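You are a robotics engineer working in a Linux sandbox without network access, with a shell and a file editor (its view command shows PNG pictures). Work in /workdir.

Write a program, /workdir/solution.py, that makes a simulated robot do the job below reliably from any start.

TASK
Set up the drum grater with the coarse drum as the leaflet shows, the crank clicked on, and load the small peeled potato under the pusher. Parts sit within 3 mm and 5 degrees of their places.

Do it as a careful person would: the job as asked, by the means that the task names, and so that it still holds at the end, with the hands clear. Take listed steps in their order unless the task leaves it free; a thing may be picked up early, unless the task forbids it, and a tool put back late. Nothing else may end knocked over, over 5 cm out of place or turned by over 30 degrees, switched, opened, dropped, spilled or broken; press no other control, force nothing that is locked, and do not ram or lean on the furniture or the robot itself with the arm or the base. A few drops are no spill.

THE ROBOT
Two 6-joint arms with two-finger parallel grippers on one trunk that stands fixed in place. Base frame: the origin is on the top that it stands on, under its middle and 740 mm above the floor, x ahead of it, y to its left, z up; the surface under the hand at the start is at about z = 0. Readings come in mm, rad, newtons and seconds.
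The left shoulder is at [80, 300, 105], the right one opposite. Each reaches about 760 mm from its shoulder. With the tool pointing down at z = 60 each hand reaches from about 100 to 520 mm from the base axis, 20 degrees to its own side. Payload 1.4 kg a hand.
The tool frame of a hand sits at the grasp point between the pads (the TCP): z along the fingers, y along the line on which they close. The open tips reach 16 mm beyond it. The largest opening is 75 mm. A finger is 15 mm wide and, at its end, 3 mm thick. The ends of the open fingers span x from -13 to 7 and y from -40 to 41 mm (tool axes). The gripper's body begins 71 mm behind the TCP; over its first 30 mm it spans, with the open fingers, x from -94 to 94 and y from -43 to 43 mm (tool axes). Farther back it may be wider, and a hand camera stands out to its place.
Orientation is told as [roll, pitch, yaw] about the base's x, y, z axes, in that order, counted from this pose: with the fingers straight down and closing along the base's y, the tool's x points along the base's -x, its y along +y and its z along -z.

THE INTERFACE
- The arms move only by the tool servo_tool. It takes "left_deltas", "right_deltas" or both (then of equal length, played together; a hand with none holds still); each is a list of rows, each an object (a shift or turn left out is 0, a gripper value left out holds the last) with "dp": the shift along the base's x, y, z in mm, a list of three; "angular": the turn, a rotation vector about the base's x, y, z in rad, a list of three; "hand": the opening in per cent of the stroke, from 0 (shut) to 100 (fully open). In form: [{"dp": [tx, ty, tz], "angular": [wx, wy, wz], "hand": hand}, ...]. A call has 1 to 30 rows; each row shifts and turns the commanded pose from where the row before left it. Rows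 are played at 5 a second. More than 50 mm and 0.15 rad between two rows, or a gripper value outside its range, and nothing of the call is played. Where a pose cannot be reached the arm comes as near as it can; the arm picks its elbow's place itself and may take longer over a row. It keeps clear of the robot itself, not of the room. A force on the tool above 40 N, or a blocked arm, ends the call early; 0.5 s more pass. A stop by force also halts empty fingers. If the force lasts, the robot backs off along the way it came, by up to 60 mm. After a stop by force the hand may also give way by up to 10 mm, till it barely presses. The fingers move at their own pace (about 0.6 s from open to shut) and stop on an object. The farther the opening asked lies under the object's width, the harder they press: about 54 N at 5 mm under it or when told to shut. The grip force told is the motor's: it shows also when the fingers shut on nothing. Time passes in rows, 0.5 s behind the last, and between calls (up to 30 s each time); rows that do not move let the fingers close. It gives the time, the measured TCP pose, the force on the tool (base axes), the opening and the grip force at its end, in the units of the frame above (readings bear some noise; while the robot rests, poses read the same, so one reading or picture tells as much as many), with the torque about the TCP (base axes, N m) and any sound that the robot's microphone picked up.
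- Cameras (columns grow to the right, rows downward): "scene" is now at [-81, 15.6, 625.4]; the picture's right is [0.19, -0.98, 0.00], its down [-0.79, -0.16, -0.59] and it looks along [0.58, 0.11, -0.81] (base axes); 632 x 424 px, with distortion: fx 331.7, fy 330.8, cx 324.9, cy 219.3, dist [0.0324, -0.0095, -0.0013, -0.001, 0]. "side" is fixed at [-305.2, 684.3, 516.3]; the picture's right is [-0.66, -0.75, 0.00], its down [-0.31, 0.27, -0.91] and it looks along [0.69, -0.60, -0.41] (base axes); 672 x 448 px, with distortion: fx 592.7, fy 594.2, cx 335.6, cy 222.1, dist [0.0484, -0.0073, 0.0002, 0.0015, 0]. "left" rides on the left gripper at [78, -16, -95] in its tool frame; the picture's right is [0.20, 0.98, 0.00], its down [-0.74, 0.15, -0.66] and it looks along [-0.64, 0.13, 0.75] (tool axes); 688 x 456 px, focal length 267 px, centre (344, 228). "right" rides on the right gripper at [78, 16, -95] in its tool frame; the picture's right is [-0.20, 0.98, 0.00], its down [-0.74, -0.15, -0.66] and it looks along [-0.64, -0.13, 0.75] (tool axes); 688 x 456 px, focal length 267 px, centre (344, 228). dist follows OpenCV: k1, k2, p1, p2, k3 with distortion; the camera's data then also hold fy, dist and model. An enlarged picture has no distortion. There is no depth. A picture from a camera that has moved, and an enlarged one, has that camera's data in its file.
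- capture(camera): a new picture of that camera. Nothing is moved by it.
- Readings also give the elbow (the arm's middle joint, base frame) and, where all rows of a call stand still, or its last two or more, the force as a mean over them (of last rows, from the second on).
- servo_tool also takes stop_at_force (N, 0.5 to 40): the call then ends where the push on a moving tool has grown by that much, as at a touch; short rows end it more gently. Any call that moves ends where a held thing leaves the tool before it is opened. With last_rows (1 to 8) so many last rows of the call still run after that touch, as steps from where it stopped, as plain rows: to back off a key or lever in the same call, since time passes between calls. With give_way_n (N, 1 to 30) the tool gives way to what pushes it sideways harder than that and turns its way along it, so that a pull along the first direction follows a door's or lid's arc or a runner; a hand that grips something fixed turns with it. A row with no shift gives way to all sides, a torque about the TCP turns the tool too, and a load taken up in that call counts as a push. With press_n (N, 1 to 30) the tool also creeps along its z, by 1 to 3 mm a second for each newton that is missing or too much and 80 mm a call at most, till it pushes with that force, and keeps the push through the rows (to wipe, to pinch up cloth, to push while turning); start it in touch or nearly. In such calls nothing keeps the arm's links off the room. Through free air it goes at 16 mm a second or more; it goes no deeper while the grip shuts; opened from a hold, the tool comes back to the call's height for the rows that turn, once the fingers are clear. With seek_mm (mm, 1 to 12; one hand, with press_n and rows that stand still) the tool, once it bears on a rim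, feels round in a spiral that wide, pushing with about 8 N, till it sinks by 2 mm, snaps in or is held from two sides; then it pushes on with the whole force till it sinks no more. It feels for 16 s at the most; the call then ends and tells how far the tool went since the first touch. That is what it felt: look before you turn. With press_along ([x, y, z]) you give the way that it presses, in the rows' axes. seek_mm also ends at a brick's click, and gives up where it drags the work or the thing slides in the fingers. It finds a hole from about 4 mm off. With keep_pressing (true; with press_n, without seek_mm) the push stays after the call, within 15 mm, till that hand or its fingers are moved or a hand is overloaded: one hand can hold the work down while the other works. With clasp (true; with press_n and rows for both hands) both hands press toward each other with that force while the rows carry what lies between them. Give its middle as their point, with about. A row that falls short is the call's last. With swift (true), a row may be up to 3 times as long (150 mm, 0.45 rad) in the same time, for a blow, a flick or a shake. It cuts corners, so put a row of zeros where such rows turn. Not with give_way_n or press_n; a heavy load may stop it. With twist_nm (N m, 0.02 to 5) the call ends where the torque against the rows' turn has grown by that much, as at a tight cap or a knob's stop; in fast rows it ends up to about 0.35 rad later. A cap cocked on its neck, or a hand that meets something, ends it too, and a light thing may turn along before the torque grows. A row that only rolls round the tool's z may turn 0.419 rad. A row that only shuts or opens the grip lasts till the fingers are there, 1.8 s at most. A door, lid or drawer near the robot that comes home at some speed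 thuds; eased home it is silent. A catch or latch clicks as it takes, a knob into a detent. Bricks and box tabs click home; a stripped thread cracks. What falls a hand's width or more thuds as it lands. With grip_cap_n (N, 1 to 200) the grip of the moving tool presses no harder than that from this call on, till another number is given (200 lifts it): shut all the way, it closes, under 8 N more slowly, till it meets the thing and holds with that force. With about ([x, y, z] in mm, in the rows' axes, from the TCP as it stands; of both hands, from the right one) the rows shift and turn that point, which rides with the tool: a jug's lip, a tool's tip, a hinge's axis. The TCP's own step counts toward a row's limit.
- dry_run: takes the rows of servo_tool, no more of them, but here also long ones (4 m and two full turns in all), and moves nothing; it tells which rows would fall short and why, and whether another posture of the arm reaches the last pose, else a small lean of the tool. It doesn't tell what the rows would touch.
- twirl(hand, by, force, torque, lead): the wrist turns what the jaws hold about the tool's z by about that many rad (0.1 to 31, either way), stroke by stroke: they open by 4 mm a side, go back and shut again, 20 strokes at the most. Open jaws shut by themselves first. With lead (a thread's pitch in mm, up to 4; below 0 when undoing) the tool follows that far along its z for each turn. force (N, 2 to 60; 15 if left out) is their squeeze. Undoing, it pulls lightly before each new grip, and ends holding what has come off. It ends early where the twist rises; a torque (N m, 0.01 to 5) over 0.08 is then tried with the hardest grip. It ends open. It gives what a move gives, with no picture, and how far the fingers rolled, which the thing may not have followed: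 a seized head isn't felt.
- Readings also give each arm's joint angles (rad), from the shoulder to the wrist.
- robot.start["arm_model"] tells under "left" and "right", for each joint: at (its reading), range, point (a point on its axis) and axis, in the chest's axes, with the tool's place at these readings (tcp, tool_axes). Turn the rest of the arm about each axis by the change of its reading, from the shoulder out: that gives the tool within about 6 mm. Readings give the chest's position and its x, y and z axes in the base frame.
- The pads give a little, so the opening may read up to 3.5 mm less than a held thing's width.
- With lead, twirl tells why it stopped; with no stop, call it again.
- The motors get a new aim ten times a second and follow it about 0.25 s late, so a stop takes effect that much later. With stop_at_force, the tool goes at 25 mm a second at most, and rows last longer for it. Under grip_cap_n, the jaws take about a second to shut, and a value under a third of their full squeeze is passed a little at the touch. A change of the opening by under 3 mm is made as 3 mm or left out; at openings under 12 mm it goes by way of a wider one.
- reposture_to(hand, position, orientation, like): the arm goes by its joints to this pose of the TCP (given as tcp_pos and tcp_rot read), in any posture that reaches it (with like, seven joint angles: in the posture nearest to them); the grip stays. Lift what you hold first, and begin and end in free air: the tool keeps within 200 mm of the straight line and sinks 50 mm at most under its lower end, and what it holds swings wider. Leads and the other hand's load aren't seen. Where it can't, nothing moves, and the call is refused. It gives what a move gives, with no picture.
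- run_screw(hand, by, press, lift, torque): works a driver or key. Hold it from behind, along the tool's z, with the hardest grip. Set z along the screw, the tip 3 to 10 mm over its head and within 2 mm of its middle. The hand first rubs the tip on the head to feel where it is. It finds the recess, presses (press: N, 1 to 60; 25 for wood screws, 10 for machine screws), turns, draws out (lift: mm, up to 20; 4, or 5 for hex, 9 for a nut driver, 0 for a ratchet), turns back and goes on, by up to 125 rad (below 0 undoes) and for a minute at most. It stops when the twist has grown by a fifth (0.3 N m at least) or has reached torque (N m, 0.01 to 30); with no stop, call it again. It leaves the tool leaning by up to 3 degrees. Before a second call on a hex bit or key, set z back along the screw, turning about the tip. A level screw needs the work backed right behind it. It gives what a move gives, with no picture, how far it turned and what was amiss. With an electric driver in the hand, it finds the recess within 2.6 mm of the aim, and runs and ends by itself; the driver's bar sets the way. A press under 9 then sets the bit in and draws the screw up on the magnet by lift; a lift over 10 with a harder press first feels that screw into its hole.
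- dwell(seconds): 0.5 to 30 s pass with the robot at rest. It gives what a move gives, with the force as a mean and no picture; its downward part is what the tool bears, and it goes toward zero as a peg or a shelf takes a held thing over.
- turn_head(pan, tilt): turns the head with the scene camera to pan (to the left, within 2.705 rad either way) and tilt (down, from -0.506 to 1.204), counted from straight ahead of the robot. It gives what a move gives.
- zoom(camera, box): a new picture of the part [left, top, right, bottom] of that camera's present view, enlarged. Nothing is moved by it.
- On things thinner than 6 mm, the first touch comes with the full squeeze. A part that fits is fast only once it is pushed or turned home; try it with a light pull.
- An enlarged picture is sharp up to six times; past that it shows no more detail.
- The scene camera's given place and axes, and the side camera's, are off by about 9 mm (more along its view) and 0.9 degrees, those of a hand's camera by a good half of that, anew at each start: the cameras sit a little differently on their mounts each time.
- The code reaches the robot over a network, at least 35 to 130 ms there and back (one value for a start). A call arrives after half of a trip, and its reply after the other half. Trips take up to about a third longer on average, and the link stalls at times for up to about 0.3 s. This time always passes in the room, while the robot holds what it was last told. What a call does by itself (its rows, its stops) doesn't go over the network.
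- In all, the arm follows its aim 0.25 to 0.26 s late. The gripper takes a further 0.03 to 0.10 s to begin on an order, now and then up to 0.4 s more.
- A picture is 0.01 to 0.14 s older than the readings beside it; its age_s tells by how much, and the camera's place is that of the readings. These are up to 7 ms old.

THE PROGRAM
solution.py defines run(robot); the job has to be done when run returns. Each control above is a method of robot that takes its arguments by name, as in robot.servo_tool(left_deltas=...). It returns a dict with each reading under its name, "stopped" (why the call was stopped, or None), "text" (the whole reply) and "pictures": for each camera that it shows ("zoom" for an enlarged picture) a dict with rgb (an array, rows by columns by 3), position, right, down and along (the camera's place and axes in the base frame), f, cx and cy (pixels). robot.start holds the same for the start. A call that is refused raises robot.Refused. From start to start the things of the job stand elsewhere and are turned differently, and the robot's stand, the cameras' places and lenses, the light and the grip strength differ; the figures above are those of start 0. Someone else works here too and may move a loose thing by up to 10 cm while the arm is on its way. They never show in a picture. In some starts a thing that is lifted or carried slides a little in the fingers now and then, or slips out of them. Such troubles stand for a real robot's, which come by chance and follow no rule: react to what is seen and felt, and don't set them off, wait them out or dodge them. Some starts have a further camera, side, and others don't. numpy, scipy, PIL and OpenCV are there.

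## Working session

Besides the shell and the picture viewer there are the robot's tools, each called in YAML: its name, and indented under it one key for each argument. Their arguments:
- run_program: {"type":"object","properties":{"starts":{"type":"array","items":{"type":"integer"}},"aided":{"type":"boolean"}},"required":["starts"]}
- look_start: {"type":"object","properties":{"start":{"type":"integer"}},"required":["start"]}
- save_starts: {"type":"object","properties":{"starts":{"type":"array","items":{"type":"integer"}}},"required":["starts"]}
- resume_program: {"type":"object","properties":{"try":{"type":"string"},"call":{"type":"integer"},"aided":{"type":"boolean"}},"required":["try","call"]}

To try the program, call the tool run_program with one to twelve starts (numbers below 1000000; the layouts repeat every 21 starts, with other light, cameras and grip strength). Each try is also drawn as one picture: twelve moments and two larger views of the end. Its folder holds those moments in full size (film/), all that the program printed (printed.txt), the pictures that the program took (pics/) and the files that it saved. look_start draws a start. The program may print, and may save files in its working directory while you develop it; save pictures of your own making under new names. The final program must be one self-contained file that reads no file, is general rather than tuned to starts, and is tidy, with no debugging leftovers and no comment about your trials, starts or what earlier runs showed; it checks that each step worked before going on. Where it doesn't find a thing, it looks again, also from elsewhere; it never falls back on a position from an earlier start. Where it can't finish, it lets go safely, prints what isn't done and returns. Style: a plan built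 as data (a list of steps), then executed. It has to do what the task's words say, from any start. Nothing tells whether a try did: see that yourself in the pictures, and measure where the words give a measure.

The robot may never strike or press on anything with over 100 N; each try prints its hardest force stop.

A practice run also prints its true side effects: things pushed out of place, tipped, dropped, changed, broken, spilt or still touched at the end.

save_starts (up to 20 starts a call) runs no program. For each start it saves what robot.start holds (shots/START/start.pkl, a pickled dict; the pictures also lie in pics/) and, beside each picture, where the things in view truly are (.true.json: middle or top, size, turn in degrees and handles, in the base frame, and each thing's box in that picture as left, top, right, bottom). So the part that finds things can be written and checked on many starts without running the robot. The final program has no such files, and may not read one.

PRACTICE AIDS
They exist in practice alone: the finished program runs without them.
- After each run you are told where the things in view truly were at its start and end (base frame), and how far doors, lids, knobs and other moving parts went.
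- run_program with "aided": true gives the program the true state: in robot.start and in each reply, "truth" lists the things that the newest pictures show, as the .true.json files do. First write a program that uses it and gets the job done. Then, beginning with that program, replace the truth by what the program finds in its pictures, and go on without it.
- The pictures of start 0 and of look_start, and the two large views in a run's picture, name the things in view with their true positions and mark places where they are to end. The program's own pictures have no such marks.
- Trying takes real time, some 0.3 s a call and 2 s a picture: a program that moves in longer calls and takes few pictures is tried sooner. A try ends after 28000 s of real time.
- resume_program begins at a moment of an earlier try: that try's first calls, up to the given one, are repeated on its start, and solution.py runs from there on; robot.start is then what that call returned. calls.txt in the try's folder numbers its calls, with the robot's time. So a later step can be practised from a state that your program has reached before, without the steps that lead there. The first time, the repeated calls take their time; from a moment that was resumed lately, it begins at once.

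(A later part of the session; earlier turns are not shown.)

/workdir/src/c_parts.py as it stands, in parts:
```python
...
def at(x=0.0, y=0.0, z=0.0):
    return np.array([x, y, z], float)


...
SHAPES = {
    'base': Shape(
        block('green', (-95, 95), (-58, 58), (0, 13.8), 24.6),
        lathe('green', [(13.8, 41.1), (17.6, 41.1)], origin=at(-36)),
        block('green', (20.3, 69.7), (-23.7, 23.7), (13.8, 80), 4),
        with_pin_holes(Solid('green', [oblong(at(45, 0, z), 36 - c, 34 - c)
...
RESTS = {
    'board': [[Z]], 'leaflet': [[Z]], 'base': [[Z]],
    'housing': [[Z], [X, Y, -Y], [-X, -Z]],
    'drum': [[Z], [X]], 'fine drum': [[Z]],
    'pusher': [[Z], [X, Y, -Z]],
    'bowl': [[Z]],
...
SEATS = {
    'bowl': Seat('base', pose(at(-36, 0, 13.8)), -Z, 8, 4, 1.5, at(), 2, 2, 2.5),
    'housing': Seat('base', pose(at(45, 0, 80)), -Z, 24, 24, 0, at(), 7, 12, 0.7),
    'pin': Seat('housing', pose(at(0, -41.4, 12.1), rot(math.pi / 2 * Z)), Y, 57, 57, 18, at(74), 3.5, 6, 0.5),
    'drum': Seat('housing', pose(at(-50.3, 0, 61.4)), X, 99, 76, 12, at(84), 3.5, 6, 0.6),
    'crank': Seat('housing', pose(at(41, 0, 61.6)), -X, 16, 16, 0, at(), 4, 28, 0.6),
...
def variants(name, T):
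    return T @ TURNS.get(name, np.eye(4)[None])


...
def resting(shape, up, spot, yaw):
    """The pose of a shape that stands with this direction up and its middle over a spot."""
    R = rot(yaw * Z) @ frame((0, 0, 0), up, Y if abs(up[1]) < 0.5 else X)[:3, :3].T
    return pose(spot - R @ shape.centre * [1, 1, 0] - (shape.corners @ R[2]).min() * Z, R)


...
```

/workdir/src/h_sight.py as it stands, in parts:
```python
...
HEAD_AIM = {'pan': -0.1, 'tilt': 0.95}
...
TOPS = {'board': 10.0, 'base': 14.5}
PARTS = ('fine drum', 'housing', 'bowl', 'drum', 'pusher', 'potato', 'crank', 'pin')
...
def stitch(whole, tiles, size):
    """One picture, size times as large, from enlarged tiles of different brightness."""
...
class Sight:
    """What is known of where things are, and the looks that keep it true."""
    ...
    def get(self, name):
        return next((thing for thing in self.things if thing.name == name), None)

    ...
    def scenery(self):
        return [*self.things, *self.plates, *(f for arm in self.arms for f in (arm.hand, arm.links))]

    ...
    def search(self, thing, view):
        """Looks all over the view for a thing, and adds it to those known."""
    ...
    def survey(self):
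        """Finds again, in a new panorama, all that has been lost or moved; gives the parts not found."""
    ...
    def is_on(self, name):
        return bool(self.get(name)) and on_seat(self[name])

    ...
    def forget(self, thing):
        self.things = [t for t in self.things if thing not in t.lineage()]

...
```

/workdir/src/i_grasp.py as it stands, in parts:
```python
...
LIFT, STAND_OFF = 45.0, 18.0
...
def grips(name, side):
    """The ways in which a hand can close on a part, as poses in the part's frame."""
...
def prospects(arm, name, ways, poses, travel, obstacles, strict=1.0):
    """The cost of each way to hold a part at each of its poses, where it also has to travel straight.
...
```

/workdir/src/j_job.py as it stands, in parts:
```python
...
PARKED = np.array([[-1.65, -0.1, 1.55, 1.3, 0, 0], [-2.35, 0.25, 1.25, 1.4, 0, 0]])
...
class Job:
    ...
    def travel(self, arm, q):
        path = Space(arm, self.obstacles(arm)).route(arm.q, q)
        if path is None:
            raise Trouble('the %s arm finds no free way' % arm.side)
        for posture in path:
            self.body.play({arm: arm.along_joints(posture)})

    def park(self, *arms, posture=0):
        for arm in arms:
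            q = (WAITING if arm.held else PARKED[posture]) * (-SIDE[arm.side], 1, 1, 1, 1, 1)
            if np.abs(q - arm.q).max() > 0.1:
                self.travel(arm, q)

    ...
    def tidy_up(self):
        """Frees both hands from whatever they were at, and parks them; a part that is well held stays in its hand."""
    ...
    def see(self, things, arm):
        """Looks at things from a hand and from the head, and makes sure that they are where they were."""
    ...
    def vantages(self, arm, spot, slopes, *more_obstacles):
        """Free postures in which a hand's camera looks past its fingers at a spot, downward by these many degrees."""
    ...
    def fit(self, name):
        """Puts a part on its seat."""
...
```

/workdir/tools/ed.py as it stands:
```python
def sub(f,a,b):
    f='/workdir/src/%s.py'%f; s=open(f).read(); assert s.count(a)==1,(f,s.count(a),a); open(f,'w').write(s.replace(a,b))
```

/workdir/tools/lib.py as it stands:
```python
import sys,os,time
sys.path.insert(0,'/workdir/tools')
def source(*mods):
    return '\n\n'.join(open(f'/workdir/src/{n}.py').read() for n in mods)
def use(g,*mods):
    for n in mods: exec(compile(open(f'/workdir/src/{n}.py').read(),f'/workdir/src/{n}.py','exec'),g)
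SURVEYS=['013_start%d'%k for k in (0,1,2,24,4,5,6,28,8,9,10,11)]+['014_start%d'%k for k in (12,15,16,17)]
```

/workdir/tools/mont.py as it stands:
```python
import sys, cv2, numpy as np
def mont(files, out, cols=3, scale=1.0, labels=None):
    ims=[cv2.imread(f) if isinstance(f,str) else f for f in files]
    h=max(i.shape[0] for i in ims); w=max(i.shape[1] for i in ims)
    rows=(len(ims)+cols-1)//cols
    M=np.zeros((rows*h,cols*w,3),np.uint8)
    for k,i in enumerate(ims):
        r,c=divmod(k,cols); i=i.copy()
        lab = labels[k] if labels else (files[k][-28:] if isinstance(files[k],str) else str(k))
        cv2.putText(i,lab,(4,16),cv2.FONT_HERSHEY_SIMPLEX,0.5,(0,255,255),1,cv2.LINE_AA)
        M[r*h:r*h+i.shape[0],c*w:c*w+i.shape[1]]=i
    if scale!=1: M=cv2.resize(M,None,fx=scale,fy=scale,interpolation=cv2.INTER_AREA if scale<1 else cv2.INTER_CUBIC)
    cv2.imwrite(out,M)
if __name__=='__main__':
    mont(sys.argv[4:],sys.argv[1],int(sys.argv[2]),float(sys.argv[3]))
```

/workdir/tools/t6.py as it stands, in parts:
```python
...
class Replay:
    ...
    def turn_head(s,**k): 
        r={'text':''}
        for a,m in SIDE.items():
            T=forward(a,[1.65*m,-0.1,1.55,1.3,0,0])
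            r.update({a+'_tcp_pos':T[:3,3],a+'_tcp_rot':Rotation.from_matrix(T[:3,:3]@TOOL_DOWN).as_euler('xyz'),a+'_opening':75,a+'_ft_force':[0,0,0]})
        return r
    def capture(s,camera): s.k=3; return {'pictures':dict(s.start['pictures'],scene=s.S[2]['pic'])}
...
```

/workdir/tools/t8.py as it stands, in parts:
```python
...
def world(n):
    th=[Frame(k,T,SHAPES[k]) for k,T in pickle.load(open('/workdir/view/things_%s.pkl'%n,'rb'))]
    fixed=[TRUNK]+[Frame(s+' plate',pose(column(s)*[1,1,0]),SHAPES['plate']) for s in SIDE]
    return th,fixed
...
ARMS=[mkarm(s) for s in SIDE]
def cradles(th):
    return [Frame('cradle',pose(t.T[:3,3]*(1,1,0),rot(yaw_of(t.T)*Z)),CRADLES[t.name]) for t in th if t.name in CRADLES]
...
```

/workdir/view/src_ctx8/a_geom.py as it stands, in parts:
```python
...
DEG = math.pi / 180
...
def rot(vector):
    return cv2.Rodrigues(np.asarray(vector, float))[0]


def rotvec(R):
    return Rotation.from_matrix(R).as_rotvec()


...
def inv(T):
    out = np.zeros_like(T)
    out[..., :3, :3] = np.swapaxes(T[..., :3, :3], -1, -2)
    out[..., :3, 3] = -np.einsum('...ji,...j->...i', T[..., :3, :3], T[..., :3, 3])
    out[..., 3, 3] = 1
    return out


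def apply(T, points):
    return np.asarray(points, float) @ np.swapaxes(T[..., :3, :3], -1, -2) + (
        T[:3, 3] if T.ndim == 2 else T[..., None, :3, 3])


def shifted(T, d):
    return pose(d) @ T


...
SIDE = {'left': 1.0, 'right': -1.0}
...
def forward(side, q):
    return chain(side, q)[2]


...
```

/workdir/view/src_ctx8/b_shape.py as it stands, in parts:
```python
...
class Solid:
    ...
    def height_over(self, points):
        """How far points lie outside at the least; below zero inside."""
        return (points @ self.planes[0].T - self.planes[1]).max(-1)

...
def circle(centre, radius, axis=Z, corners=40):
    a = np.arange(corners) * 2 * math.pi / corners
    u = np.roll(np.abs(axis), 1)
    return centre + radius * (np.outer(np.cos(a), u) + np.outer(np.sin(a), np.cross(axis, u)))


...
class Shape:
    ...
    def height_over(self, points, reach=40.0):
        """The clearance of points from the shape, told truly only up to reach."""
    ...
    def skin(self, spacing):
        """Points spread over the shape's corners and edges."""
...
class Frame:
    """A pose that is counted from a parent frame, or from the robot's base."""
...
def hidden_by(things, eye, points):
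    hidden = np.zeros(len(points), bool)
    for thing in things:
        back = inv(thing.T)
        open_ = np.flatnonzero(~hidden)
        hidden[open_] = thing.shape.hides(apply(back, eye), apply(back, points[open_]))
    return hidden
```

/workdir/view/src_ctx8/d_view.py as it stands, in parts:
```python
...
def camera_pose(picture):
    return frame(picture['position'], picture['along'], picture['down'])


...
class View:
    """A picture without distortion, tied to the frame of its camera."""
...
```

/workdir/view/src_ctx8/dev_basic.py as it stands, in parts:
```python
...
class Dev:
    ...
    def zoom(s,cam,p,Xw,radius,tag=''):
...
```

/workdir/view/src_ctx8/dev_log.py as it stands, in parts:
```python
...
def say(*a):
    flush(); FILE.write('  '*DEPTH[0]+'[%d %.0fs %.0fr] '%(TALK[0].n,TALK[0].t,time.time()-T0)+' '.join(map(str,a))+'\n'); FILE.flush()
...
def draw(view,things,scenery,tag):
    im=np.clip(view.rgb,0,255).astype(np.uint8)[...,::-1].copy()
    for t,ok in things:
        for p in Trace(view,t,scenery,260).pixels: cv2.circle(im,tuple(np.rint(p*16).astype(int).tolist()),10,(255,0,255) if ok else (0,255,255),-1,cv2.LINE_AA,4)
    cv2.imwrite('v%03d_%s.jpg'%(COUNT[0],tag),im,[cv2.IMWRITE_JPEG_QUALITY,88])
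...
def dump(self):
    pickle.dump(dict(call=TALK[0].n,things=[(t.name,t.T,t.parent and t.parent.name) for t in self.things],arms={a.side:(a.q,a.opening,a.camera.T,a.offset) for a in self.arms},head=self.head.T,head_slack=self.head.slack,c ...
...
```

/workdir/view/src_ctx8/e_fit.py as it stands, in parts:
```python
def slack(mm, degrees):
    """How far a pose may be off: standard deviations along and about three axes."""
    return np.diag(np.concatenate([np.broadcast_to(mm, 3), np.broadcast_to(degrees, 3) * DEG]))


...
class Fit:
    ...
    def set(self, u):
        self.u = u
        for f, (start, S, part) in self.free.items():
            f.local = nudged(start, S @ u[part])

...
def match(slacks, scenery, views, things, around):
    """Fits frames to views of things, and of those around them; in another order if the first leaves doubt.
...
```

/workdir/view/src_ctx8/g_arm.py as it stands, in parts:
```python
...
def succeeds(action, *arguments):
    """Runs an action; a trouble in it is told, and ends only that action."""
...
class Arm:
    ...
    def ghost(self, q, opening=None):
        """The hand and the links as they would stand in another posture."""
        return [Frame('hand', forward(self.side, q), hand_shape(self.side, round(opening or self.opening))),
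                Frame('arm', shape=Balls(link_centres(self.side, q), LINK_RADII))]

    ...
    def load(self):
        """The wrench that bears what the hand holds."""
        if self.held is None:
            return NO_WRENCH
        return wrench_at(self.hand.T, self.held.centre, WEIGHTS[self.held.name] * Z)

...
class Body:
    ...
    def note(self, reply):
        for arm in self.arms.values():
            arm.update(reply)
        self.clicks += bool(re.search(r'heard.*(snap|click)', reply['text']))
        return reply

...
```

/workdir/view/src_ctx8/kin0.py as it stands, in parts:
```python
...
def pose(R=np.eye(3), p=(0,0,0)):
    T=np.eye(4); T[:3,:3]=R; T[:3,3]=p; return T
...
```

```bash
cd /workdir/tools; grep -n "survey\|TROUBLE\|CRASH\|pick \|hopper" ../runs/029_start47/log.txt | sed 's/missing \[\] //; s/ fin\[[^]]*\]//; s/ [a-z]*<[^>]*>//g' | cut -c1-190; grep -n "fit pusher" ../runs/029_start47/log.txt | head -2
```

```text
2:  [24 15s 78r] survey 1 missing ['pusher'] bas[255,-127,52] hou[340,-342,88] bow[355,196,34] dru[254,68,38] pot[199,165,32] cra[254,-438,21] pin[234,-312,37]
4:  [38 48s 107r] survey 2 bas[255,-127,52] hou[340,-342,88] bow[355,196,34] dru[254,68,38] pot[199,165,32] cra[254,-438,21] pin[234,-312,37] pus[216,-535,42]
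7:  [42 63s 119r] pick left bowl grip([48.  0. 36.] w2 back57)
29:  [106 131s 207r] survey 13 bas[255,-127,52] hou[340,-342,88] dru[254,68,38] pot[199,165,32] cra[254,-438,21] pin[234,-312,37] pus[216,-535,42]
32:  [106 131s 212r] pick right housing grip([  0.   0. 140.] w54 back68)
67:  [228 297s 437r] survey 30 bas[256,-127,52] dru[254,68,38] pot[199,165,32] cra[254,-438,21] pin[234,-312,37] pus[216,-535,42]
70:  [228 297s 444r] pick right pin grip([60.  0.  0.] w7 back48)
104:  [363 491s 702r] survey 45 bas[255,-127,52] dru[254,68,38] pot[199,165,32] cra[254,-438,21] pus[216,-535,42]
117:  [418 572s 796r] survey 50 bas[255,-127,52] dru[254,68,38] pot[199,165,32] cra[254,-438,21] pus[216,-535,42]
120:  [418 572s 798r] pick left drum grip([4. 0. 0.] w59 back48)
141:  [510 688s 984r] survey 59 bas[256,-127,52] pot[199,165,32] cra[254,-438,21] pus[216,-535,42]
154:  [557 754s 1069r] survey 64 bas[255,-127,52] pot[199,165,32] cra[254,-438,21] pus[216,-535,42]
157:  [557 754s 1074r] pick right crank grip([ 44.   0. -52.] w21 back48)
178:    [614 827s 1171r] TROUBLE a move ended early: stopped in row 8 (right hand): the held thing left the tool; the commanded pose is now the measured one
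183:  [636 856s 1211r] survey 73 bas[256,-127,52] pot[199,165,32] pus[216,-535,42] cra[309,-348,22]
186:  [636 856s 1249r] pick right crank grip([ 44.   0. -52.] w21 back48)
194:    [660 919s 1300r] TROUBLE the crank is not where it was
199:  [676 936s 1322r] survey 78 bas[256,-127,52] pot[199,165,32] pus[216,-535,42] cra[317,-344,21]
202:  [676 936s 1339r] pick right crank grip([ 44.   0. -52.] w21 back48)
217:    [733 1042s 1487r] survey 84 bas[256,-127,52] pot[199,165,32] pus[216,-535,42] cra[319,-347,23]
219:  [733 1042s 1487r] pick right crank grip([ 44.   0. -52.] w21 back48)
248:  [844 1189s 1771r] survey 96 bas[256,-127,52] pot[199,165,32] pus[216,-535,42]
266:  [898 1240s 1857r] survey 104 bas[256,-127,52] pot[199,165,32] pus[216,-535,42]
269:  [898 1240s 1862r] pick right potato grip([0. 0. 0.] w42 back49)
289:  . hopper 1.00 seated potato 1.00
292:  [968 1330s 1977r] survey 114 bas[256,-127,52] pus[216,-535,42]
295:  [968 1330s 1981r] pick right pusher grip([ 0.  0. 69.] w29 back48)
297:    [972 1343s 1992r] TROUBLE the pusher is not where it was
300:  [987 1353s 2009r] survey 116 bas[256,-127,52] pus[216,-535,42]
303:  [987 1353s 2009r] pick right pusher grip([ 0.  0. 69.] w29 back48)
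305:    [991 1363s 2018r] TROUBLE the pusher is not where it was
308:  [1006 1374s 2035r] survey 118 bas[256,-127,52] pus[216,-535,42]
311:  [1006 1374s 2036r] pick right pusher grip([ 0.  0. 69.] w29 back48)
313:    [1010 1386s 2047r] TROUBLE the pusher is not where it was
316:  [1026 1397s 2066r] survey 120 bas[256,-127,52] pus[216,-535,42]
319:  [1026 1397s 2068r] pick right pusher grip([ 0.  0. 69.] w29 back48)
321:    [1030 1409s 2079r] TROUBLE the pusher is not where it was
324:  [1045 1419s 2095r] survey 122 bas[256,-127,52] pus[216,-535,42]
327:  [1045 1419s 2097r] pick right pusher grip([ 0.  0. 69.] w29 back48)
329:    [1049 1431s 2107r] TROUBLE the pusher is not where it was
332:  [1064 1441s 2122r] survey 124 bas[256,-127,52] pus[216,-535,42]
335:  [1064 1441s 2135r] pick right pusher grip([ 0.  0. 69.] w29 back48)
337:    [1069 1464s 2153r] TROUBLE the pusher is not where it was
340:  [1084 1475s 2170r] survey 126 bas[256,-127,52] pus[216,-535,42]
293:[968 1330s 1977r] fit pusher
301:[987 1353s 2009r] fit pusher
```

```bash
cd /workdir/tools; sed -n '/fit pusher/,$p' ../runs/029_start54/log.txt | cut -c1-220 | grep -v '^  \. boa' | head -90
```

```text
[813 978s 1455r] fit pusher
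  . [ 1.7  1.7 22.4  inf]
  [813 978s 1474r] pick right pusher grip([ 0.  0. 69.] w29 back48)
    [819 1005s 1496r] look 97 s:boa80,pus0 r:pus3 | pus 0.0/0.0
    [819 1005s 1496r] TROUBLE the pusher is not where it was
[819 1005s 1496r] take_stock
  [835 1019s 1518r] survey 98 missing ['pusher'] bas[256,-138,52] fin[365,64,39] hou<-0.4 0.2> bow<0.0 1.5> dru<0.6 1.7> pin<1.0 2.7> cra<-0.7 2.0> pot<0.0 0.0>
  [849 1030s 1537r] survey 99 missing [] bas[256,-138,52] fin[365,64,39] hou<-0.3 0.3> bow<0.0 1.5> dru<0.4 1.2> pin<1.0 2.7> cra<-0.7 2.0> pot<0.0 0.0> pus[285,-572,37]
[853 1043s 1548r] fit pusher
  . [ 1.8  2.5 22.4  inf]
  [853 1043s 1560r] pick right pusher grip([ 0.  0. 69.] w29 back48)
    [858 1062s 1575r] look 100 r:pus65 | pus 2.1/2.5
    . (2.7 F1) (1.9) (1.4) (0.5)
    [863 1066s 1579r] look 101 r:pus64 | pus 0.7/0.5
    . (1.3) (2.6 F1) (0.8) (0.6) (0.6) (0.5)
    [870 1072s 1586r] look 102 r:pus67 | pus 1.0/1.1
    . (2.1 F1) (1.1) (0.9) (1.0) (0.9) (1.0) (0.9)
    [877 1077s 1591r] look 103 r:pus68 | pus 0.3/0.1
    . opening 29.0
    [880 1082s 1597r] look 104 r:pus72 | pus 0.8/0.4
  . rest 22.4
  [880 1082s 1603r] put_down right 
    [885 1098s 1626r] look 105 s:boa69 r:pus59 | pus 0.3/0.4
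    . (1.6) (2.1 F2) (1.2) (0.8) (0.8) (0.8) (0.7) 12.6/0/2 7.3/0/-0 6.4/1/3 5.8/2/3 5.4/2/4
    [897 1111s 1645r] let_go right
  [903 1130s 1663r] take_stock
    . boa90 boa60 bas63 fin57 hou77 bow76 dru57 pin69 cra68
    [913 1130s 1672r] survey 106 missing [] bas[256,-138,52] fin[365,64,39] hou<-0.3 0.2> bow<0.0 1.6> dru<0.7 1.5> pin<1.1 2.5> cra<-0.7 2.1> pot<0.0 0.0> pus[258,145,48]
  . [1.8 1.9 4.9 4.9]
  [913 1130s 1672r] pick left pusher grip([ 0.  0. 69.] w29 back48)
    [918 1147s 1687r] look 107 s:boa79,pus57 l:boa71,hou55,dru86,bow75,pus69,pin65 | pus 2.4/2.2
    . (1.3) (1.4) (2.9 F1) (1.6) (0.5)
    [925 1153s 1694r] look 108 s:boa75,pus55 l:boa68,hou61,dru83,bow82,pus66,pin87 | pus 1.0/0.4
    . (1.4) (2.9 F1) (1.0) (0.7) (0.5)
    [932 1159s 1700r] look 109 s:boa82,pus53 l:boa54,hou41,dru85,pus60,pin54 | pus 0.9/0.8
    . opening 29.0
    [936 1164s 1710r] look 110 s:boa58,pus47 l:boa67,hou31,dru75,pus67 | pus 1.7/1.3
  . seat 4.9
  [936 1164s 1710r] insert left
    . watch 0.68 of 2
    [942 1179s 1732r] look 111 s:boa78,hou70,dru59,bow85,pus69,cra69,pin78 r:hou61,pus68,cra54 l:pus68 | pus 0.5/0.2 hou 2.2/3.1
    . (2.7 F3) (2.2 F2) (2.2 F2)
    [948 1183s 1739r] look 112 s:boa76,hou69,dru64,bow86,pus77,cra71,pin79 r:hou63,pus70,cra54 l:hou58,pus68 | pus 0.4/0.5 hou 1.5/0.7
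    . off 2.1 1.2 (2.3 F2) (2.9 F3) (2.2 F2)
    [953 1185s 1744r] look 113 s:boa76,hou69,dru68,bow83,pus77,cra39,pin80 r:hou61,pus68,cra68 l:hou72,pus68 | pus 0.9/0.1 hou 1.0/0.1
    . off 0.8 1.7 (2.2 F2) (3.1 F2) (1.8) (1.3) (0.6)
    [960 1190s 1752r] look 114 s:boa78,hou69,dru68,bow85,pus75,cra41,pin79 r:hou63,pus68,cra68 l:hou60,pus70 | pus 0.5/0.2 hou 0.7/0.2
    . off 0.3 0.7 26.8/0/1 21.5/0/2 21.9/1/0 21.6/2/1 21.1/3/3 20.3/3/4 20.0/3/4 left 19.8
    [972 1199s 1773r] look 115 s:boa78,hou71,dru62,bow84,pus72,cra40,pin81 r:hou62,pus67,cra67 l:hou58,pus68 | pus 1.5/0.4 hou 2.0/0.2
    . (0.7) (0.5)
    [977 1202s 1779r] look 116 s:boa77,hou70,dru62,bow83,pus76,cra39,pin79 r:hou63,pus65,cra68 l:hou60,pus65 | pus 1.1/0.1 hou 0.9/0.1
    . off 0.6 0.2 (0.8) (1.3) (1.6) (0.9) (1.0) (0.9) (0.7)
    [987 1209s 1788r] look 117 s:boa76,hou70,dru68,bow83,pus75,cra40,pin81 r:hou62,pus66,cra69 l:hou60,pus70 | pus 0.1/0.2 hou 0.9/0.2
    . off 0.6 0.8 25.5/0/1 21.6/0/2 21.5/1/0 20.9/2/4 20.0/3/4 19.3/3/4 left 19.7
    [998 1218s 1806r] look 118 s:boa78,hou72,dru63,bow85,pus76,cra71,pin80 r:hou61,pus67,cra55 l:pus68 | pus 0.5/0.5 hou 2.2/0.5
    [998 1218s 1806r] TROUBLE the pusher does not go in
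[998 1218s 1806r] take_stock
  [998 1218s 1806r] withdraw left
    . opening 28.7 3.8/0/1
  [1005 1237s 1830r] look 119 s:pus58 l:pus75 | pus 0.2/0.3
  [1015 1237s 1838r] survey 120 missing [] bas[256,-138,52] fin[365,64,39] hou<-0.3 0.2> bow<0.0 1.3> dru<0.3 1.0> pin<1.0 2.6> cra<-0.7 2.0> pot<0.0 0.0> pus[199,497,263]
[1015 1237s 1838r] fit pusher
  . seat 9.9
  [1015 1237s 1838r] insert left
    . watch 0.65 of 2
    [1022 1258s 1869r] look 121 s:boa81,hou70,dru59,bow86,pus71,cra72,pin78 r:boa53,hou74,pus89 l:pus67 | pus 0.1/0.3 hou 2.4/0.5
    . (2.6 F3) (0.9) (1.4) (1.2) (1.1) (0.8) (0.8)
    [1032 1265s 1880r] look 122 s:boa80,hou70,dru64,bow87,pus75,cra73,pin80 r:boa53,hou65,pus69 l:hou54,pus68 | pus 0.4/0.5 hou 0.7/0.5
    . off 1.0 0.3 (1.5) (2.6 F1) (1.9) (0.6) (0.8) (0.6) (0.6)
    [1041 1272s 1890r] look 123 s:boa80,hou69,dru60,bow86,pus71,cra73,pin80 r:boa57,hou65,pus66 l:hou58,pus68 | pus 0.3/0.4 hou 0.1/0.2
    . off 0.1 0.7 27.6/0/2 24.4/0/2 20.9/0/1 18.1/0/1 15.1/0/1 9.6/0/1 7.8/0/2 6.0/0/0 4.1/0/1 2.2/0/1 1.4/1/1 left -3.2
  [1053 1284s 1912r] let_go left housing
  [1059 1289s 1921r] look 124 s:boa80,hou74,dru63,bow91,pus71,cra72,pin79 r:boa53,hou63,pus71 l:hou74,pus74 | pus 2.5/1.4 hou 1.5/0.1
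[1059 1289s 1921r] take_stock
  [1075 1316s 1950r] survey 125 missing [] bas[256,-138,52] fin[365,64,39] hou<-0.3 0.2> bow<0.0 1.4> dru<0.4 1.2> pin<1.0 2.7> cra<-0.7 2.1> pot<0.0 0.0> pus<-2.9 1.8>
[1075 1316s 1950r] end MB 610 cpu 235
```

```bash
cd /workdir/tools; sed -n '157,218p;290,300p' ../runs/029_start47/log.txt | cut -c1-200 | grep -v '^ *\. ('; python - <<'E'
import cv2
a=cv2.imread('../runs/029_start47/v116_survey.jpg'); b=cv2.imread('../runs/029_start47/v002_survey.jpg'); c=cv2.imread('../runs/029_start54/v099_survey.jpg');d=cv2.imread('../runs/029_start54/v098_survey.jpg')
f=lambda x:cv2.resize(x[400:1000,1000:1896],None,fx=0.7,fy=0.7)
cv2.imwrite('../view/a.png',cv2.vconcat([cv2.hconcat([f(b),f(a)]),cv2.hconcat([f(d),f(c)])]))
E
```

```text
  [557 754s 1074r] pick right crank grip([ 44.   0. -52.] w21 back48)
    [562 768s 1085r] look 65 s:boa93,cra60 r:cra56 | cra 2.7/0.8
    [570 775s 1091r] look 66 s:boa92,cra59 r:cra57 | cra 0.2/0.5
    [579 783s 1099r] look 67 s:boa94,cra53 r:boa43,cra53 | cra 1.1/0.2
    [587 789s 1106r] look 68 s:boa94,cra54 r:boa43,cra52 | cra 0.3/0.1
    . opening 20.4
    [591 794s 1113r] look 69 s:boa90,cra66 r:cra56 | cra 0.4/0.4
  . seat 6.0
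  [591 794s 1114r] bear_on drum 
    [597 809s 1136r] look 70 s:boa72,hou75,dru57,bow82,pin70 l:boa72,hou79,dru81,pin59 | dru 1.5/0.8
    [601 812s 1142r] look 71 s:boa73,hou75,dru57,bow81,pin71 l:boa78,hou81,dru82,pin62 | dru 1.2/0.2
    [610 820s 1154r] look 72 s:boa73,hou75,dru58,bow81,pin77 l:hou82,dru80,pin72 | dru 0.5/0.1
  [610 820s 1154r] push left drum 2
    . 10.9/0/6 6.1/0/7 6.0/0/7
  [613 824s 1163r] insert right left
    . <<614 heard: thud | stopped in row 8 (right hand): the held thing left the tool; the commanded pose is now the measured one>>
    [614 827s 1171r] TROUBLE a move ended early: stopped in row 8 (right hand): the held thing left the tool; the commanded pose is now the measured one
[614 827s 1171r] take_stock
  [614 827s 1171r] withdraw right
    . opening 0.0
  . boa89 boa78 bas67 fin67 pot78 hou79 bow71 dru63 pin79
  [636 856s 1211r] survey 73 missing [] bas[256,-127,52] fin[358,67,39] hou<-0.5 0.7> bow<0.0 1.2> dru<0.1 0.5> pot[199,165,32] pin<1.0 2.6> pus[216,-535,42] cra[309,-348,22]
[636 856s 1211r] slide_on_crank crank
  . [inf inf inf inf] [ 7.6  7.6 28.3  inf]
  [636 856s 1249r] pick right crank grip([ 44.   0. -52.] w21 back48)
    [642 900s 1279r] look 74 s:boa79,hou87,cra44,pin87 r:cra51 | cra 2.1/1.6
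    [647 905s 1284r] look 75 s:boa79,hou86,cra51,pin85 r:cra51 | cra 0.7/0.3
    [656 913s 1292r] look 76 s:boa81,hou90,cra55 r:cra49 | cra 0.6/0.2
    . opening 20.4
    [660 919s 1300r] look 77 s:boa83,hou88,cra57 r:boa70,cra3 | cra 39.2/25.8
    [660 919s 1300r] TROUBLE the crank is not where it was
[660 919s 1300r] take_stock
  [660 919s 1300r] withdraw right
    . <<661 stopped in row 1 (right hand): the held thing left the tool; the commanded pose is now the measured one>> opening 0.0
  . boa89 boa77 bas68 fin65 pot77 hou79 bow71 dru63 pin78
  [676 936s 1322r] survey 78 missing [] bas[256,-127,52] fin[358,67,39] hou<-0.6 0.7> bow<0.0 1.3> dru<0.2 1.0> pot[199,165,32] pin<1.1 2.4> pus[216,-535,42] cra[317,-344,21]
[676 936s 1322r] slide_on_crank crank
  . [ 5.1  5.1 28.5  inf]
  [676 936s 1339r] pick right crank grip([ 44.   0. -52.] w21 back48)
    [682 972s 1366r] look 79 s:boa77,hou86,cra47,pin81 r:cra51 | cra 1.5/2.3
    [691 980s 1375r] look 80 s:boa79,hou87,cra43,pin81 r:cra51 | cra 1.2/0.4
    [700 988s 1386r] look 81 s:boa78,hou87,cra56,pin84 r:cra53 | cra 1.0/0.3
    . opening 20.4
    [704 994s 1395r] look 82 s:boa81,hou87,cra53 r:boa86,cra59 | cra 1.3/1.0
  . rest 28.6
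  [704 994s 1407r] put_down right 
    [710 1021s 1447r] look 83 s:hou89,cra52 r:boa66,cra50 | cra 0.3/0.9
    [718 1031s 1463r] let_go right
  [723 1042s 1474r] take_stock
    . boa89 boa77 bas69 fin66 pot77 hou80 bow71 dru62 pin77
    [733 1042s 1487r] survey 84 missing [] bas[256,-127,52] fin[358,67,39] hou<-0.6 0.7> bow<0.0 1.2> dru<0.2 1.0> pot[199,165,32] pin<1.1 2.4> pus[216,-535,42] cra[319,-347,23]
  . [2.9 3.2 7.7 7.7]
[956 1322s 1963r] take_stock
  . boa89 boa80 bas68 fin66 hou81 bow71 dru58 pin79 cra73
  [968 1330s 1977r] survey 114 missing [] bas[256,-127,52] fin[358,67,39] hou<-0.1 0.4> bow<0.0 1.3> dru<0.2 2.2> pin<0.8 2.9> pus[216,-535,42] cra<-0.4 1.3> pot<0.0 0.0>
[968 1330s 1977r] fit pusher
  . [1.7 1.8 5.3 5.3]
  [968 1330s 1981r] pick right pusher grip([ 0.  0. 69.] w29 back48)
    [972 1343s 1992r] look 115 r:boa37,pus0 | pus 0.0/0.0
    [972 1343s 1992r] TROUBLE the pusher is not where it was
[972 1343s 1992r] take_stock
  . boa89 boa81 bas67 fin66 hou80 bow72 dru60 pin79 cra73
  [987 1353s 2009r] survey 116 missing [] bas[256,-127,52] fin[358,67,39] hou<-0.4 0.2> bow<0.0 1.3> dru<0.4 1.8> pin<1.0 2.6> pus[216,-535,42] cra<-0.5 1.3> pot<0.0 0.0>
```

View /workdir/view/a.png

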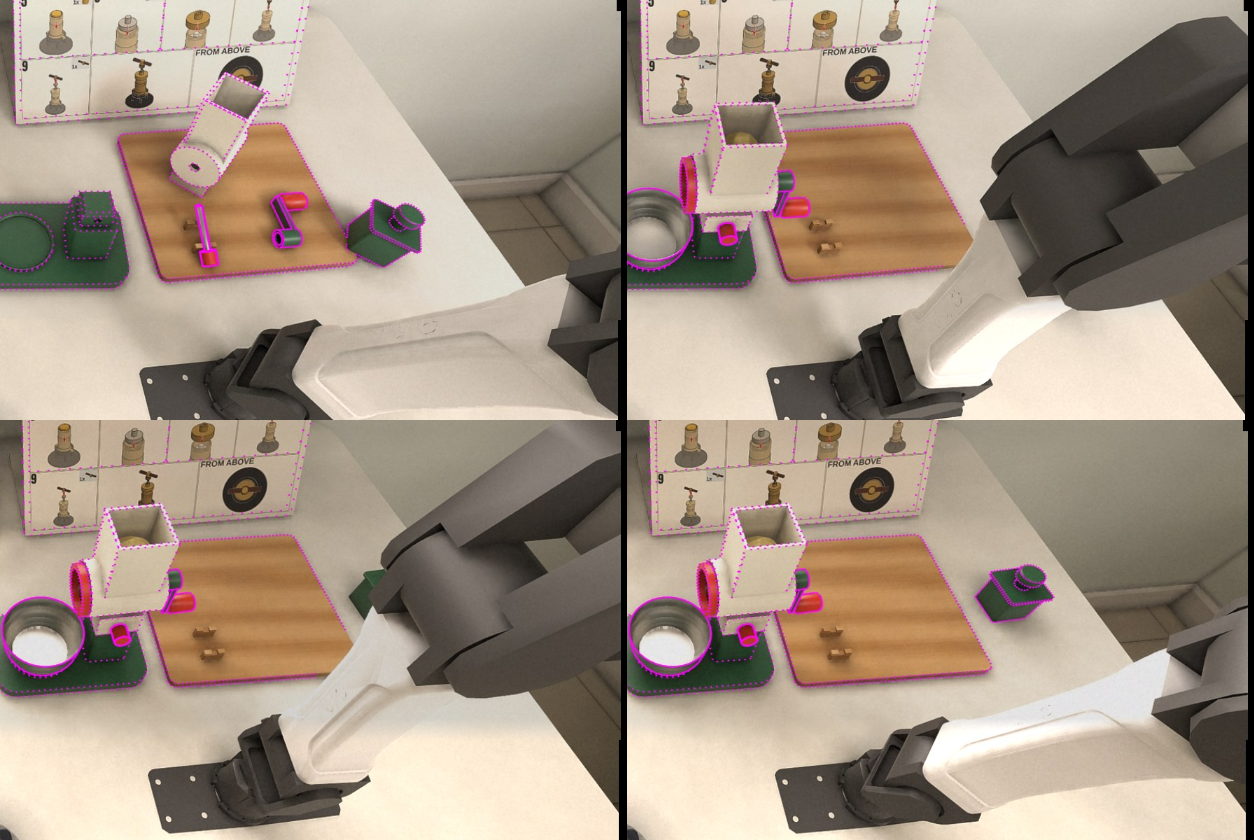

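```bash
cd /workdir/runs; for f in 02[3-9]_start*/log.txt; do grep -B14 "left the tool" $f | grep "pick \|insert\|left the tool\|hand_over\|put_down\|look" | awk -v f=$f '/left the tool/{print f, prev, "||", substr($0,1,70)} !/left the tool/ && !/look/{prev=substr($0,1,70)}' | grep -v TROUBLE ; done; echo; for f in 02[89]_start*/log.txt; do echo $f $(grep "look" $f | awk -F'|' '{n=split($2,a," "); split(a[2],b,"/"); if (b[1]>6 || b[2]>8) printf "%s:%s ", a[1],a[2]}'); done
```

```text
023_start6/log.txt   [376 440s 513r] insert left ||     . <<377 stopped in row 3 (left hand): the held thing left the tool
026_start6/log.txt   [1477 1562s 2211r] insert right left ||     . <<1478 heard: thud, thud | stopped in row 10 (right hand): the h
029_start47/log.txt   [613 824s 1163r] insert right left ||     . <<614 heard: thud | stopped in row 8 (right hand): the held thin
029_start47/log.txt   [636 856s 1249r] pick right crank grip([ 44.   0. -52.] w21 back48) ||     . <<661 stopped in row 1 (right hand): the held thing left the too

028_start1/log.txt pin:12.8/1.3 pus:7.0/2.4
028_start2/log.txt bas:13.6/2.6
028_start4/log.txt bas:8.0/4.2 hou:6.8/2.2 cra:6.2/2.1
028_start8/log.txt hou:15.2/5.2 pin:7.6/2.4 pin:6.3/1.1
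029_start47/log.txt pin:8.2/12.6 cra:39.2/25.8 cra:5.8/12.0
029_start52/log.txt bas:10.8/2.9 bow:24.6/2.4 hou:7.2/2.2 pot:6.2/0.9
029_start54/log.txt bow:9.5/3.8 hou:8.2/3.6
029_start6/log.txt bow:6.2/5.7 hou:9.5/6.6 pin:14.5/4.7 pot:7.0/1.1
029_start60/log.txt hou:33.2/2.7 pin:7.8/1.3 dru:6.2/7.6 cra:1.5/9.0
```

```bash
cd /workdir/tools; python mont.py ../view/a.png 3 0.66 ../runs/029_start54/v114_scene.jpg ../runs/029_start54/v114_right.jpg ../runs/029_start54/v114_left.jpg ../runs/029_start54/v123_scene.jpg ../runs/029_start54/v123_right.jpg ../runs/029_start54/v123_left.jpg; python - <<'E'
from lib import *
import pickle
use(globals(),'a_geom')
for n in (112,113,114,115,116,117,118,121,122,123,124):
    st=pickle.load(open('../runs/029_start54/state%03d.pkl'%n,'rb'))
    d={a:T for a,T,p in st['things']}
    L=inv(d['housing'])@d['pusher']
    print(n,np.round(L[:3,3],1),np.round(rotvec(L[:3,:3])/DEG,1),'housing',np.round(apply(d['housing'],(0,0,156)),1),np.round(rotvec(d['housing'][:3,:3]@rot(Z*math.pi/2))/DEG,1))
E
```

```text
112 [  1.9   0.8 161.6] [0.1 1.2 0. ] housing [ 255.6 -182.9  235.5] [-0.1 -0.1  1.1]
113 [ -0.5  -0.6 157. ] [-0.4  1.6  0.2] housing [ 255.7 -182.9  235.3] [-0.1 -0.   1. ]
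114 [ 2.000e-01 -1.000e-01  1.613e+02] [0.  0.6 0.3] housing [ 255.5 -182.9  235.6] [-0.   0.   1.1]
115 [  2.6   0.5 173.8] [ 0.4 -2.6  0.1] housing [ 255.2 -182.7  236.1] [0.  0.1 1.1]
116 [ 1.000e-01 -6.000e-01  1.666e+02] [ 0.  -0.2  0. ] housing [ 255.3 -182.7  235.9] [-0.  0.  1.]
117 [  0.5  -0.3 160. ] [-0.2  0.4 -0.6] housing [ 255.4 -182.8  235.8] [-0.  0.  1.]
118 [  5.3   0.3 174. ] [ 0.1 -1.9  0.1] housing [ 255.4 -182.8  235.7] [-0.  0.  1.]
121 [  1.2  -2.6 181.8] [ 0.3 -0.9  0.6] housing [ 255.7 -182.9  235.5] [-0.1  0.   0.9]
122 [  0.7  -0.7 164.5] [-0.1  0.2 -0.2] housing [ 255.5 -182.8  235.6] [-0.1  0.   1. ]
123 [ 1.000e-01 -0.000e+00  1.621e+02] [ 0.1  0.3 -0.6] housing [ 255.7 -182.9  235.4] [-0.1  0.   1. ]
124 [ -1.   0. 128.] [-1.5 -0.   0.3] housing [ 255.7 -182.8  235.5] [-0.1  0.1  1. ]
```

View /workdir/view/a.png

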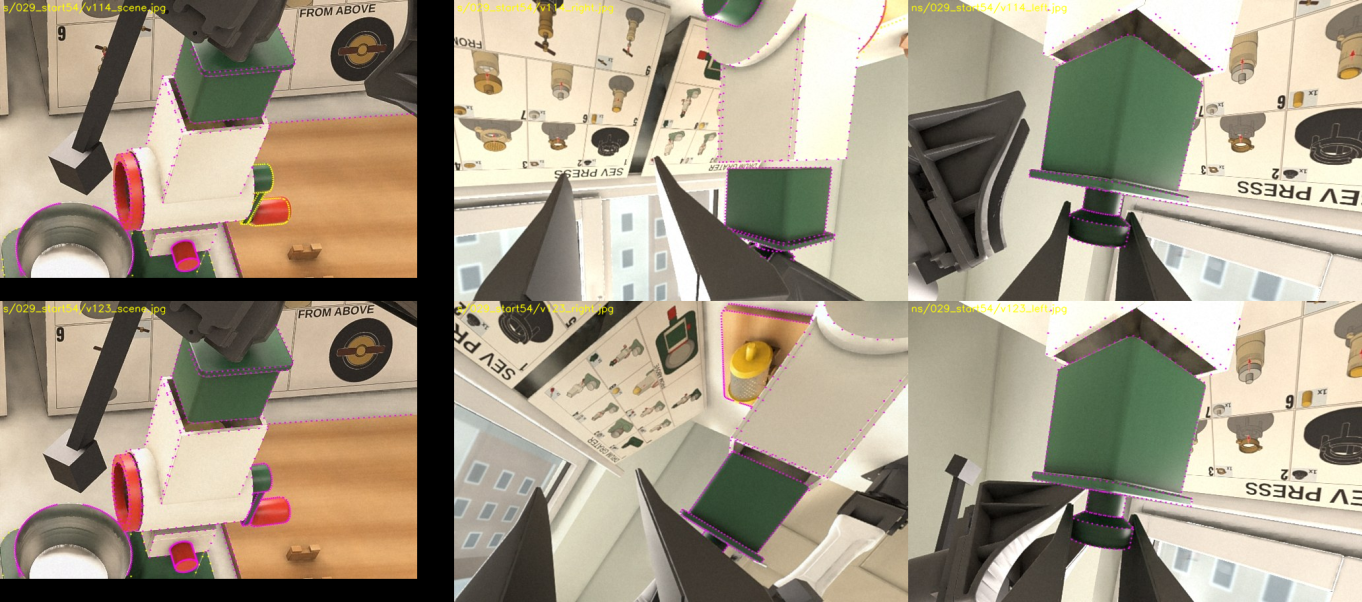

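```bash
cd /workdir/tools; cat > stat.py <<'E'
import sys,re,glob
for f in sorted(sum([glob.glob('/workdir/runs/%s_start*/log.txt'%r) for r in sys.argv[1:]],[])):
    out=[];cur=''
    for l in open(f):
        m=re.match(r'\[\d+ (\d+)s \d+r\] (fit|push_home|slide_on_crank|click_crank|hang_crank|set_base) (\w+)',l)
        if m: out.append(' %s%s'%({'fit':'','push_home':'^','slide_on_crank':'','click_crank':'!','hang_crank':'~','set_base':''}[m[2]],m[3][:3]))
        if '] hand_over' in l: out.append('H')
        if '] put_down' in l: out.append('T')
        if 'TROUBLE' in l: out.append('[X %s]'%l.split('TROUBLE ')[1].strip().replace('a move ended early: ','')[:28])
        if 'CRASH' in l: out.append('[CRASH]')
        for v in re.findall(r' left (-?\d+\.\d)',l): out.append('(%d)'%round(float(v)))
        m=re.search(r'/(\d+)/(\d+)/\d+ <<\d+ heard: snap',l)
        if m: out.append('s%s'%m[2])
    print(f.split('/')[-2],''.join(out))
E
mv stat.py stats.py; python stats.py 028 029
```

```text
028_start1  bas bow(0) hou(-4) pinH(-2) ^pin[X right hand out of reach, app] ^pin dru(0) ^dru cra(-8)s17 ~cra pot(-2) ~cra ~cra pus(0)
028_start2  bas bow(0) hou(-2) pin[X right hand out of reach, app] pinT(-1) ^pin dru(0) ^dru cra(-3)s10 ~cra pot(-1) pus(-1)
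028_start4  bas bow(0) houT(-1) pinH(0) ^pin dru(56)(0) ^dru cra(-4)s14 ~cra pot(0) ~cra pot[X the potato is not to be seen] pot[X the potato is not to be seen] pot[X the potato is not to be seen] pot[X the potato is not to be seen] pot[X the potato is not to be seen]
028_start8  bow(0) houH(-2) pinH(36)(37)(36)(36)(-2) ^pin dru(0) ^dru cra[X the crank is not where it wa] cra(-9)s15 pot(0) pus(18)(-2)
029_start47  bow(0) houH(-2) pinH(-2) ^pin dru(0) ^dru cra[X stopped in row 8 (right hand] cra[X the crank is not where it wa] craT(-7)s10 ~cra pot(-2) pus[X the pusher is not where it w] pus[X the pusher is not where it w] pus[X the pusher is not where it w] pus[X the pusher is not where it w] pus[X the pusher is not where it w] pus[X the pusher is not where it w]
029_start52  bas bow(0) hou(-1) pinH(0) ^pin dru(-1) ^dru cra(-6)s15 ~cra pot(0) pus(0)
029_start54  bow(0) houH(-3) pinH(0) ^pin dru(-1) ^dru cra(-7)s16 ~cra pot(0) pus[X the pusher is not where it w] pusT(20)(20)[X the pusher does not go in] pus(-3)
029_start6  bow(0) houH(-2) pinH(0) ^pin dru(-1) ^dru cra(-4)s10 ~cra pot(0) pus(-2)
029_start60  bas bow(0) houH(-3) pinH(35)(-1) ^pin dru(0) ^dru cra(-6)s15 ~cra pot(-1) pus(-1)
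```

```bash
cd /workdir/tools; python - <<'E'
from ed import sub
sub('h_sight',"""        self.things, self.head, self.whole, self.view, self.cradles = [], Frame('scene'), {}, None, {}
""","""        self.things, self.whole, self.view, self.cradles = [], {}, None, {}
        self.body.note(self.robot.turn_head(**HEAD_AIM))
        self.head = Frame('scene', camera_pose(self.robot.capture(camera='scene')['pictures']['scene']))
        self.head.slack = slack(9, 0.9)
""")
sub('h_sight',"""    def panorama(self):
        \"\"\"The whole table, sharp, from the head.\"\"\"
        if self.head not in self.whole:
            self.body.note(self.robot.turn_head(**HEAD_AIM))
        picture = self.robot.capture(camera='scene')['pictures']['scene']
        if self.head not in self.whole:
            self.head.local, self.head.slack = camera_pose(picture), slack(9, 0.9)
        whole = self.whole[self.head] = View(self.head, picture)
        tile = whole.size // 3 + (10, 7)
        corners = [(whole.size - tile) * (i, j) // 2 for j in range(3) for i in range(3)]
        tiles = [self.robot.zoom(camera='scene', box=[*c.tolist(), *(c + tile).tolist()]) for c in corners]
        return View(self.head, stitch(whole, [t['pictures']['zoom'] for t in tiles], 3), whole.white)
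""","""    def panorama(self, camera, size):
        \"\"\"All that a camera sees, size times as sharp.\"\"\"
        whole = self.whole[camera] = View(camera, self.robot.capture(camera=camera.name)['pictures'][camera.name])
        tile = whole.size // size + (10, 7)
        corners = [(whole.size - tile) * (i, j) // (size - 1) for j in range(size) for i in range(size)]
        tiles = [self.robot.zoom(camera=camera.name, box=[*c.tolist(), *(c + tile).tolist()]) for c in corners]
        return View(camera, stitch(whole, [t['pictures']['zoom'] for t in tiles], size), whole.white)
""")
sub('h_sight',"view = self.view = self.panorama()","view = self.view = self.panorama(self.head, 3)")
sub('h_sight',"""        \"\"\"Finds again, in a new panorama, all that has been lost or moved; gives the parts not found.\"\"\"""","""        \"\"\"Finds again, in a new panorama from the head, all that has been lost or moved.\"\"\"""")
sub('h_sight',"""        view.maps.clear()
        return [name for name in ('base',) + PARTS if not self.get(name)]
""","""        view.maps.clear()

    def missing(self):
        return [name for name in ('base', *SEATS) if not self.get(name)]

    def seek(self, camera):
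        \"\"\"Looks for the missing parts in all that a hand's camera sees.\"\"\"
        view = self.panorama(camera, 2)
        for name in self.missing():
            self.search(Frame(name, shape=SHAPES[name]), view)
""")
sub('h_sight',"""            if not any(t is thing and (v is view or not is_needed) for v, t in fit.pairs):
                raise Trouble""","""            if not any(t is thing and (v is view or not is_needed) for v, t in fit.pairs):
                if thing.name in PARTS and not thing.parent:
                    self.forget(thing)
                raise Trouble""")
sub('j_job',"""        \"\"\"Looks over the whole table, a second time with the arms elsewhere if a part is missing.\"\"\"
        self.tidy_up()
        for posture in range(len(PARKED)):
            self.park(*self.arms.values(), posture=posture)
            if not set(self.sight.survey()) & {'base', *SEATS}:
                break
        if self.is_on('crank') and not self.sight.get('potato') and not self.is_on('pusher'):
            succeeds(self.peek)
        self.park(*self.arms.values())
""","""        \"\"\"Looks over the whole table; while a part is missing, again with the arms elsewhere, then from the hands.\"\"\"
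        self.tidy_up()
        self.sight.survey()
        if self.sight.missing():
            self.park(*self.arms.values(), posture=1)
            self.sight.survey()
        if 'potato' in self.sight.missing() and self.is_on('crank') and not self.is_on('pusher'):
            succeeds(self.peek)
        for arm in self.arms.values():
            self.park(*self.arms.values())
            if self.sight.missing() and not arm.held:
                succeeds(self.look_down, [arm], at(300, 190 * SIDE[arm.side], 170))
                self.sight.seek(arm.camera)
        self.park(*self.arms.values())
""")
sub('j_job',"""    def peek(self):
        \"\"\"Looks for the potato down the hopper with a hand's camera, for the head sees too little of it.\"\"\"
        housing = self.sight['housing']
        mouth = apply(housing.T, at(z=156))
        choices = [(arm, q) for arm in self.arms.values() for q in self.vantages(arm, mouth, (75, 85))
                   if not hidden_by(arm.ghost(q)[:1], apply(forward(arm.side, q), arm.camera.local[:3, 3]),
                                    circle(mouth, 35, Z, 8)).any()]
        arm, q = min(choices, key=lambda choice: np.linalg.norm(choice[1] - choice[0].q))
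        self.travel(arm, q)
        self.see([housing], arm)
""","""    def look_down(self, arms, spot):
        \"\"\"Brings the camera of one of the hands over a spot; gives the arm.\"\"\"
        choices = [(arm, q) for arm in arms for q in self.vantages(arm, spot, (75, 85))
                   if not hidden_by(arm.ghost(q)[:1], apply(forward(arm.side, q), arm.camera.local[:3, 3]),
                                    circle(spot, 35, Z, 8)).any()]
        arm, q = min(choices, key=lambda choice: np.linalg.norm(choice[1] - choice[0].q))
        self.travel(arm, q)
        return arm

    def peek(self):
        \"\"\"Looks for the potato down the hopper with a hand's camera, for the head sees too little of it.\"\"\"
        housing = self.sight['housing']
        arm = self.look_down(self.arms.values(), apply(housing.T, at(z=156)))
        self.see([housing], arm)
""")
sub('j_job',"PECKS[:None if seat.play < 1 else 2]","PECKS[:None if seat.play < 2 else 2]")
sub('g_arm',"""LOG.append('%.1f/%.0f/%.0f' % (left, force, felt) +""","""LOG.append('%.1f~%.1f/%.0f/%.0f' % (left, np.linalg.norm(drift[:3]), force, felt) +""")
sub('dev_log',"say('survey',COUNT[0],'missing',r,","say('survey',COUNT[0],'missing',self.missing(),")
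sub('dev_log',"S.view=S.panorama();","S.view=S.panorama(S.head,3);")
sub('dev_log',"def restore(","""_pan=Sight.panorama
def panorama(self,camera,size):
    v=_pan(self,camera,size); LAST.append(v) if camera is not self.head else None
    return v
Sight.panorama=panorama
_seek=Sight.seek
def seek(self,camera):
    _seek(self,camera); COUNT[0]+=1; draw(LAST.pop(),[(t,1) for t in self.things],self.scenery(),'seek'); dump(self); say('seek',COUNT[0],camera.name,'missing',self.missing())
Sight.seek=seek
def restore(""")
sub('dev_log',"hand_over insert","hand_over peek insert")
E
cat > t25.py <<'E'
# feasibility of a first grip on randomly dropped parts
from t8 import *
rng=np.random.default_rng(0); N=int(os.environ.get('N',25))
for name in sys.argv[1].split(','):
  res=[];bad=[]
  for n,bx in (('9',330),('2',250),('12',255),('6',285)):
    th,fixed=world(n); get=lambda k:[t for t in th if t.name==k][0]
    fixed+=cradles(th)
    y=np.mean([t.T[1,3] for t in th if t.name=='board'])
    get('base').local=pose((bx,y,0),rot(-Z*math.pi/2))
    for k,seat in SEATS.items():
        if k==name: break
        get(k).local=get(seat.on).T@seat.local
    thing=get(name); seat=SEATS[name]; a=thing.centre; b=apply(get(seat.on).T@shifted(seat.local,-(seat.clear+18)*seat.way),thing.shape.centre)
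    obs=[t for t in th if t is not thing]+fixed; done=0
    while done<N:
        spot=(a+rng.uniform(0,1.0)*(b-a)+rng.normal(0,45,3))*(1,1,0)
        lev=max([TOPS[t.name] for t in th if t.name in TOPS and t.shape.height_over(apply(inv(t.T),[at(*spot[:2],5)]))[0]<0],default=0)
        ups=[u for g in RESTS[name][:2] for u in g]
        if name=='pin': ups=[at(-0.1,0,1)]
        if name=='drum': ups=[Z]
        T=resting(thing.shape,ups[rng.integers(len(ups))],spot+lev*Z,rng.uniform(0,7))
        pts=apply(T,np.vstack([thing.shape.skin(8),*(s.centre for s in thing.shape.solids)]))
        if min(o.shape.height_over(apply(inv(o.T),pts)).min() for o in obs)<-1: continue
        done+=1; r=None
        for strict in (1,0.6,0.2):
            c=min(prospects(arm,name,grips(name,arm.side),variants(name,T),LIFT*Z,obs,strict).min() for arm in ARMS)
            if np.isfinite(c): r=strict; break
        res.append(r)
        if r is None: bad.append((n,np.round(spot[:2]-(bx,y)).astype(int).tolist(),lev))
  print(name,collections.Counter(res),bad[:14],flush=True)
E
export OMP_NUM_THREADS=1; (timeout 500 python t25.py pin,potato,drum > ../view/o1.txt 2>&1 &) ; timeout 500 python t25.py crank,pusher,housing,bowl; cat ../view/o1.txt
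```

```text
crank Counter({1: 89, None: 9, 0.2: 2}) [('9', [-130, -317], 0), ('9', [-6, -166], 10.0), ('2', [-178, -167], 0), ('2', [1, -242], 10.0), ('12', [-59, -265], 10.0), ('12', [15, -154], 10.0), ('12', [55, -145], 10.0), ('12', [68, -143], 10.0), ('6', [49, -151], 10.0)]
pusher Counter({1: 97, None: 2, 0.6: 1}) [('12', [-41, -133], 10.0), ('12', [10, 23], 14.5)]
housing Counter({1: 99, 0.2: 1}) []
bowl Counter({1: 100}) []
```

```bash
sleep 20; cat /workdir/view/o1.txt
```

```text
(no output)
```

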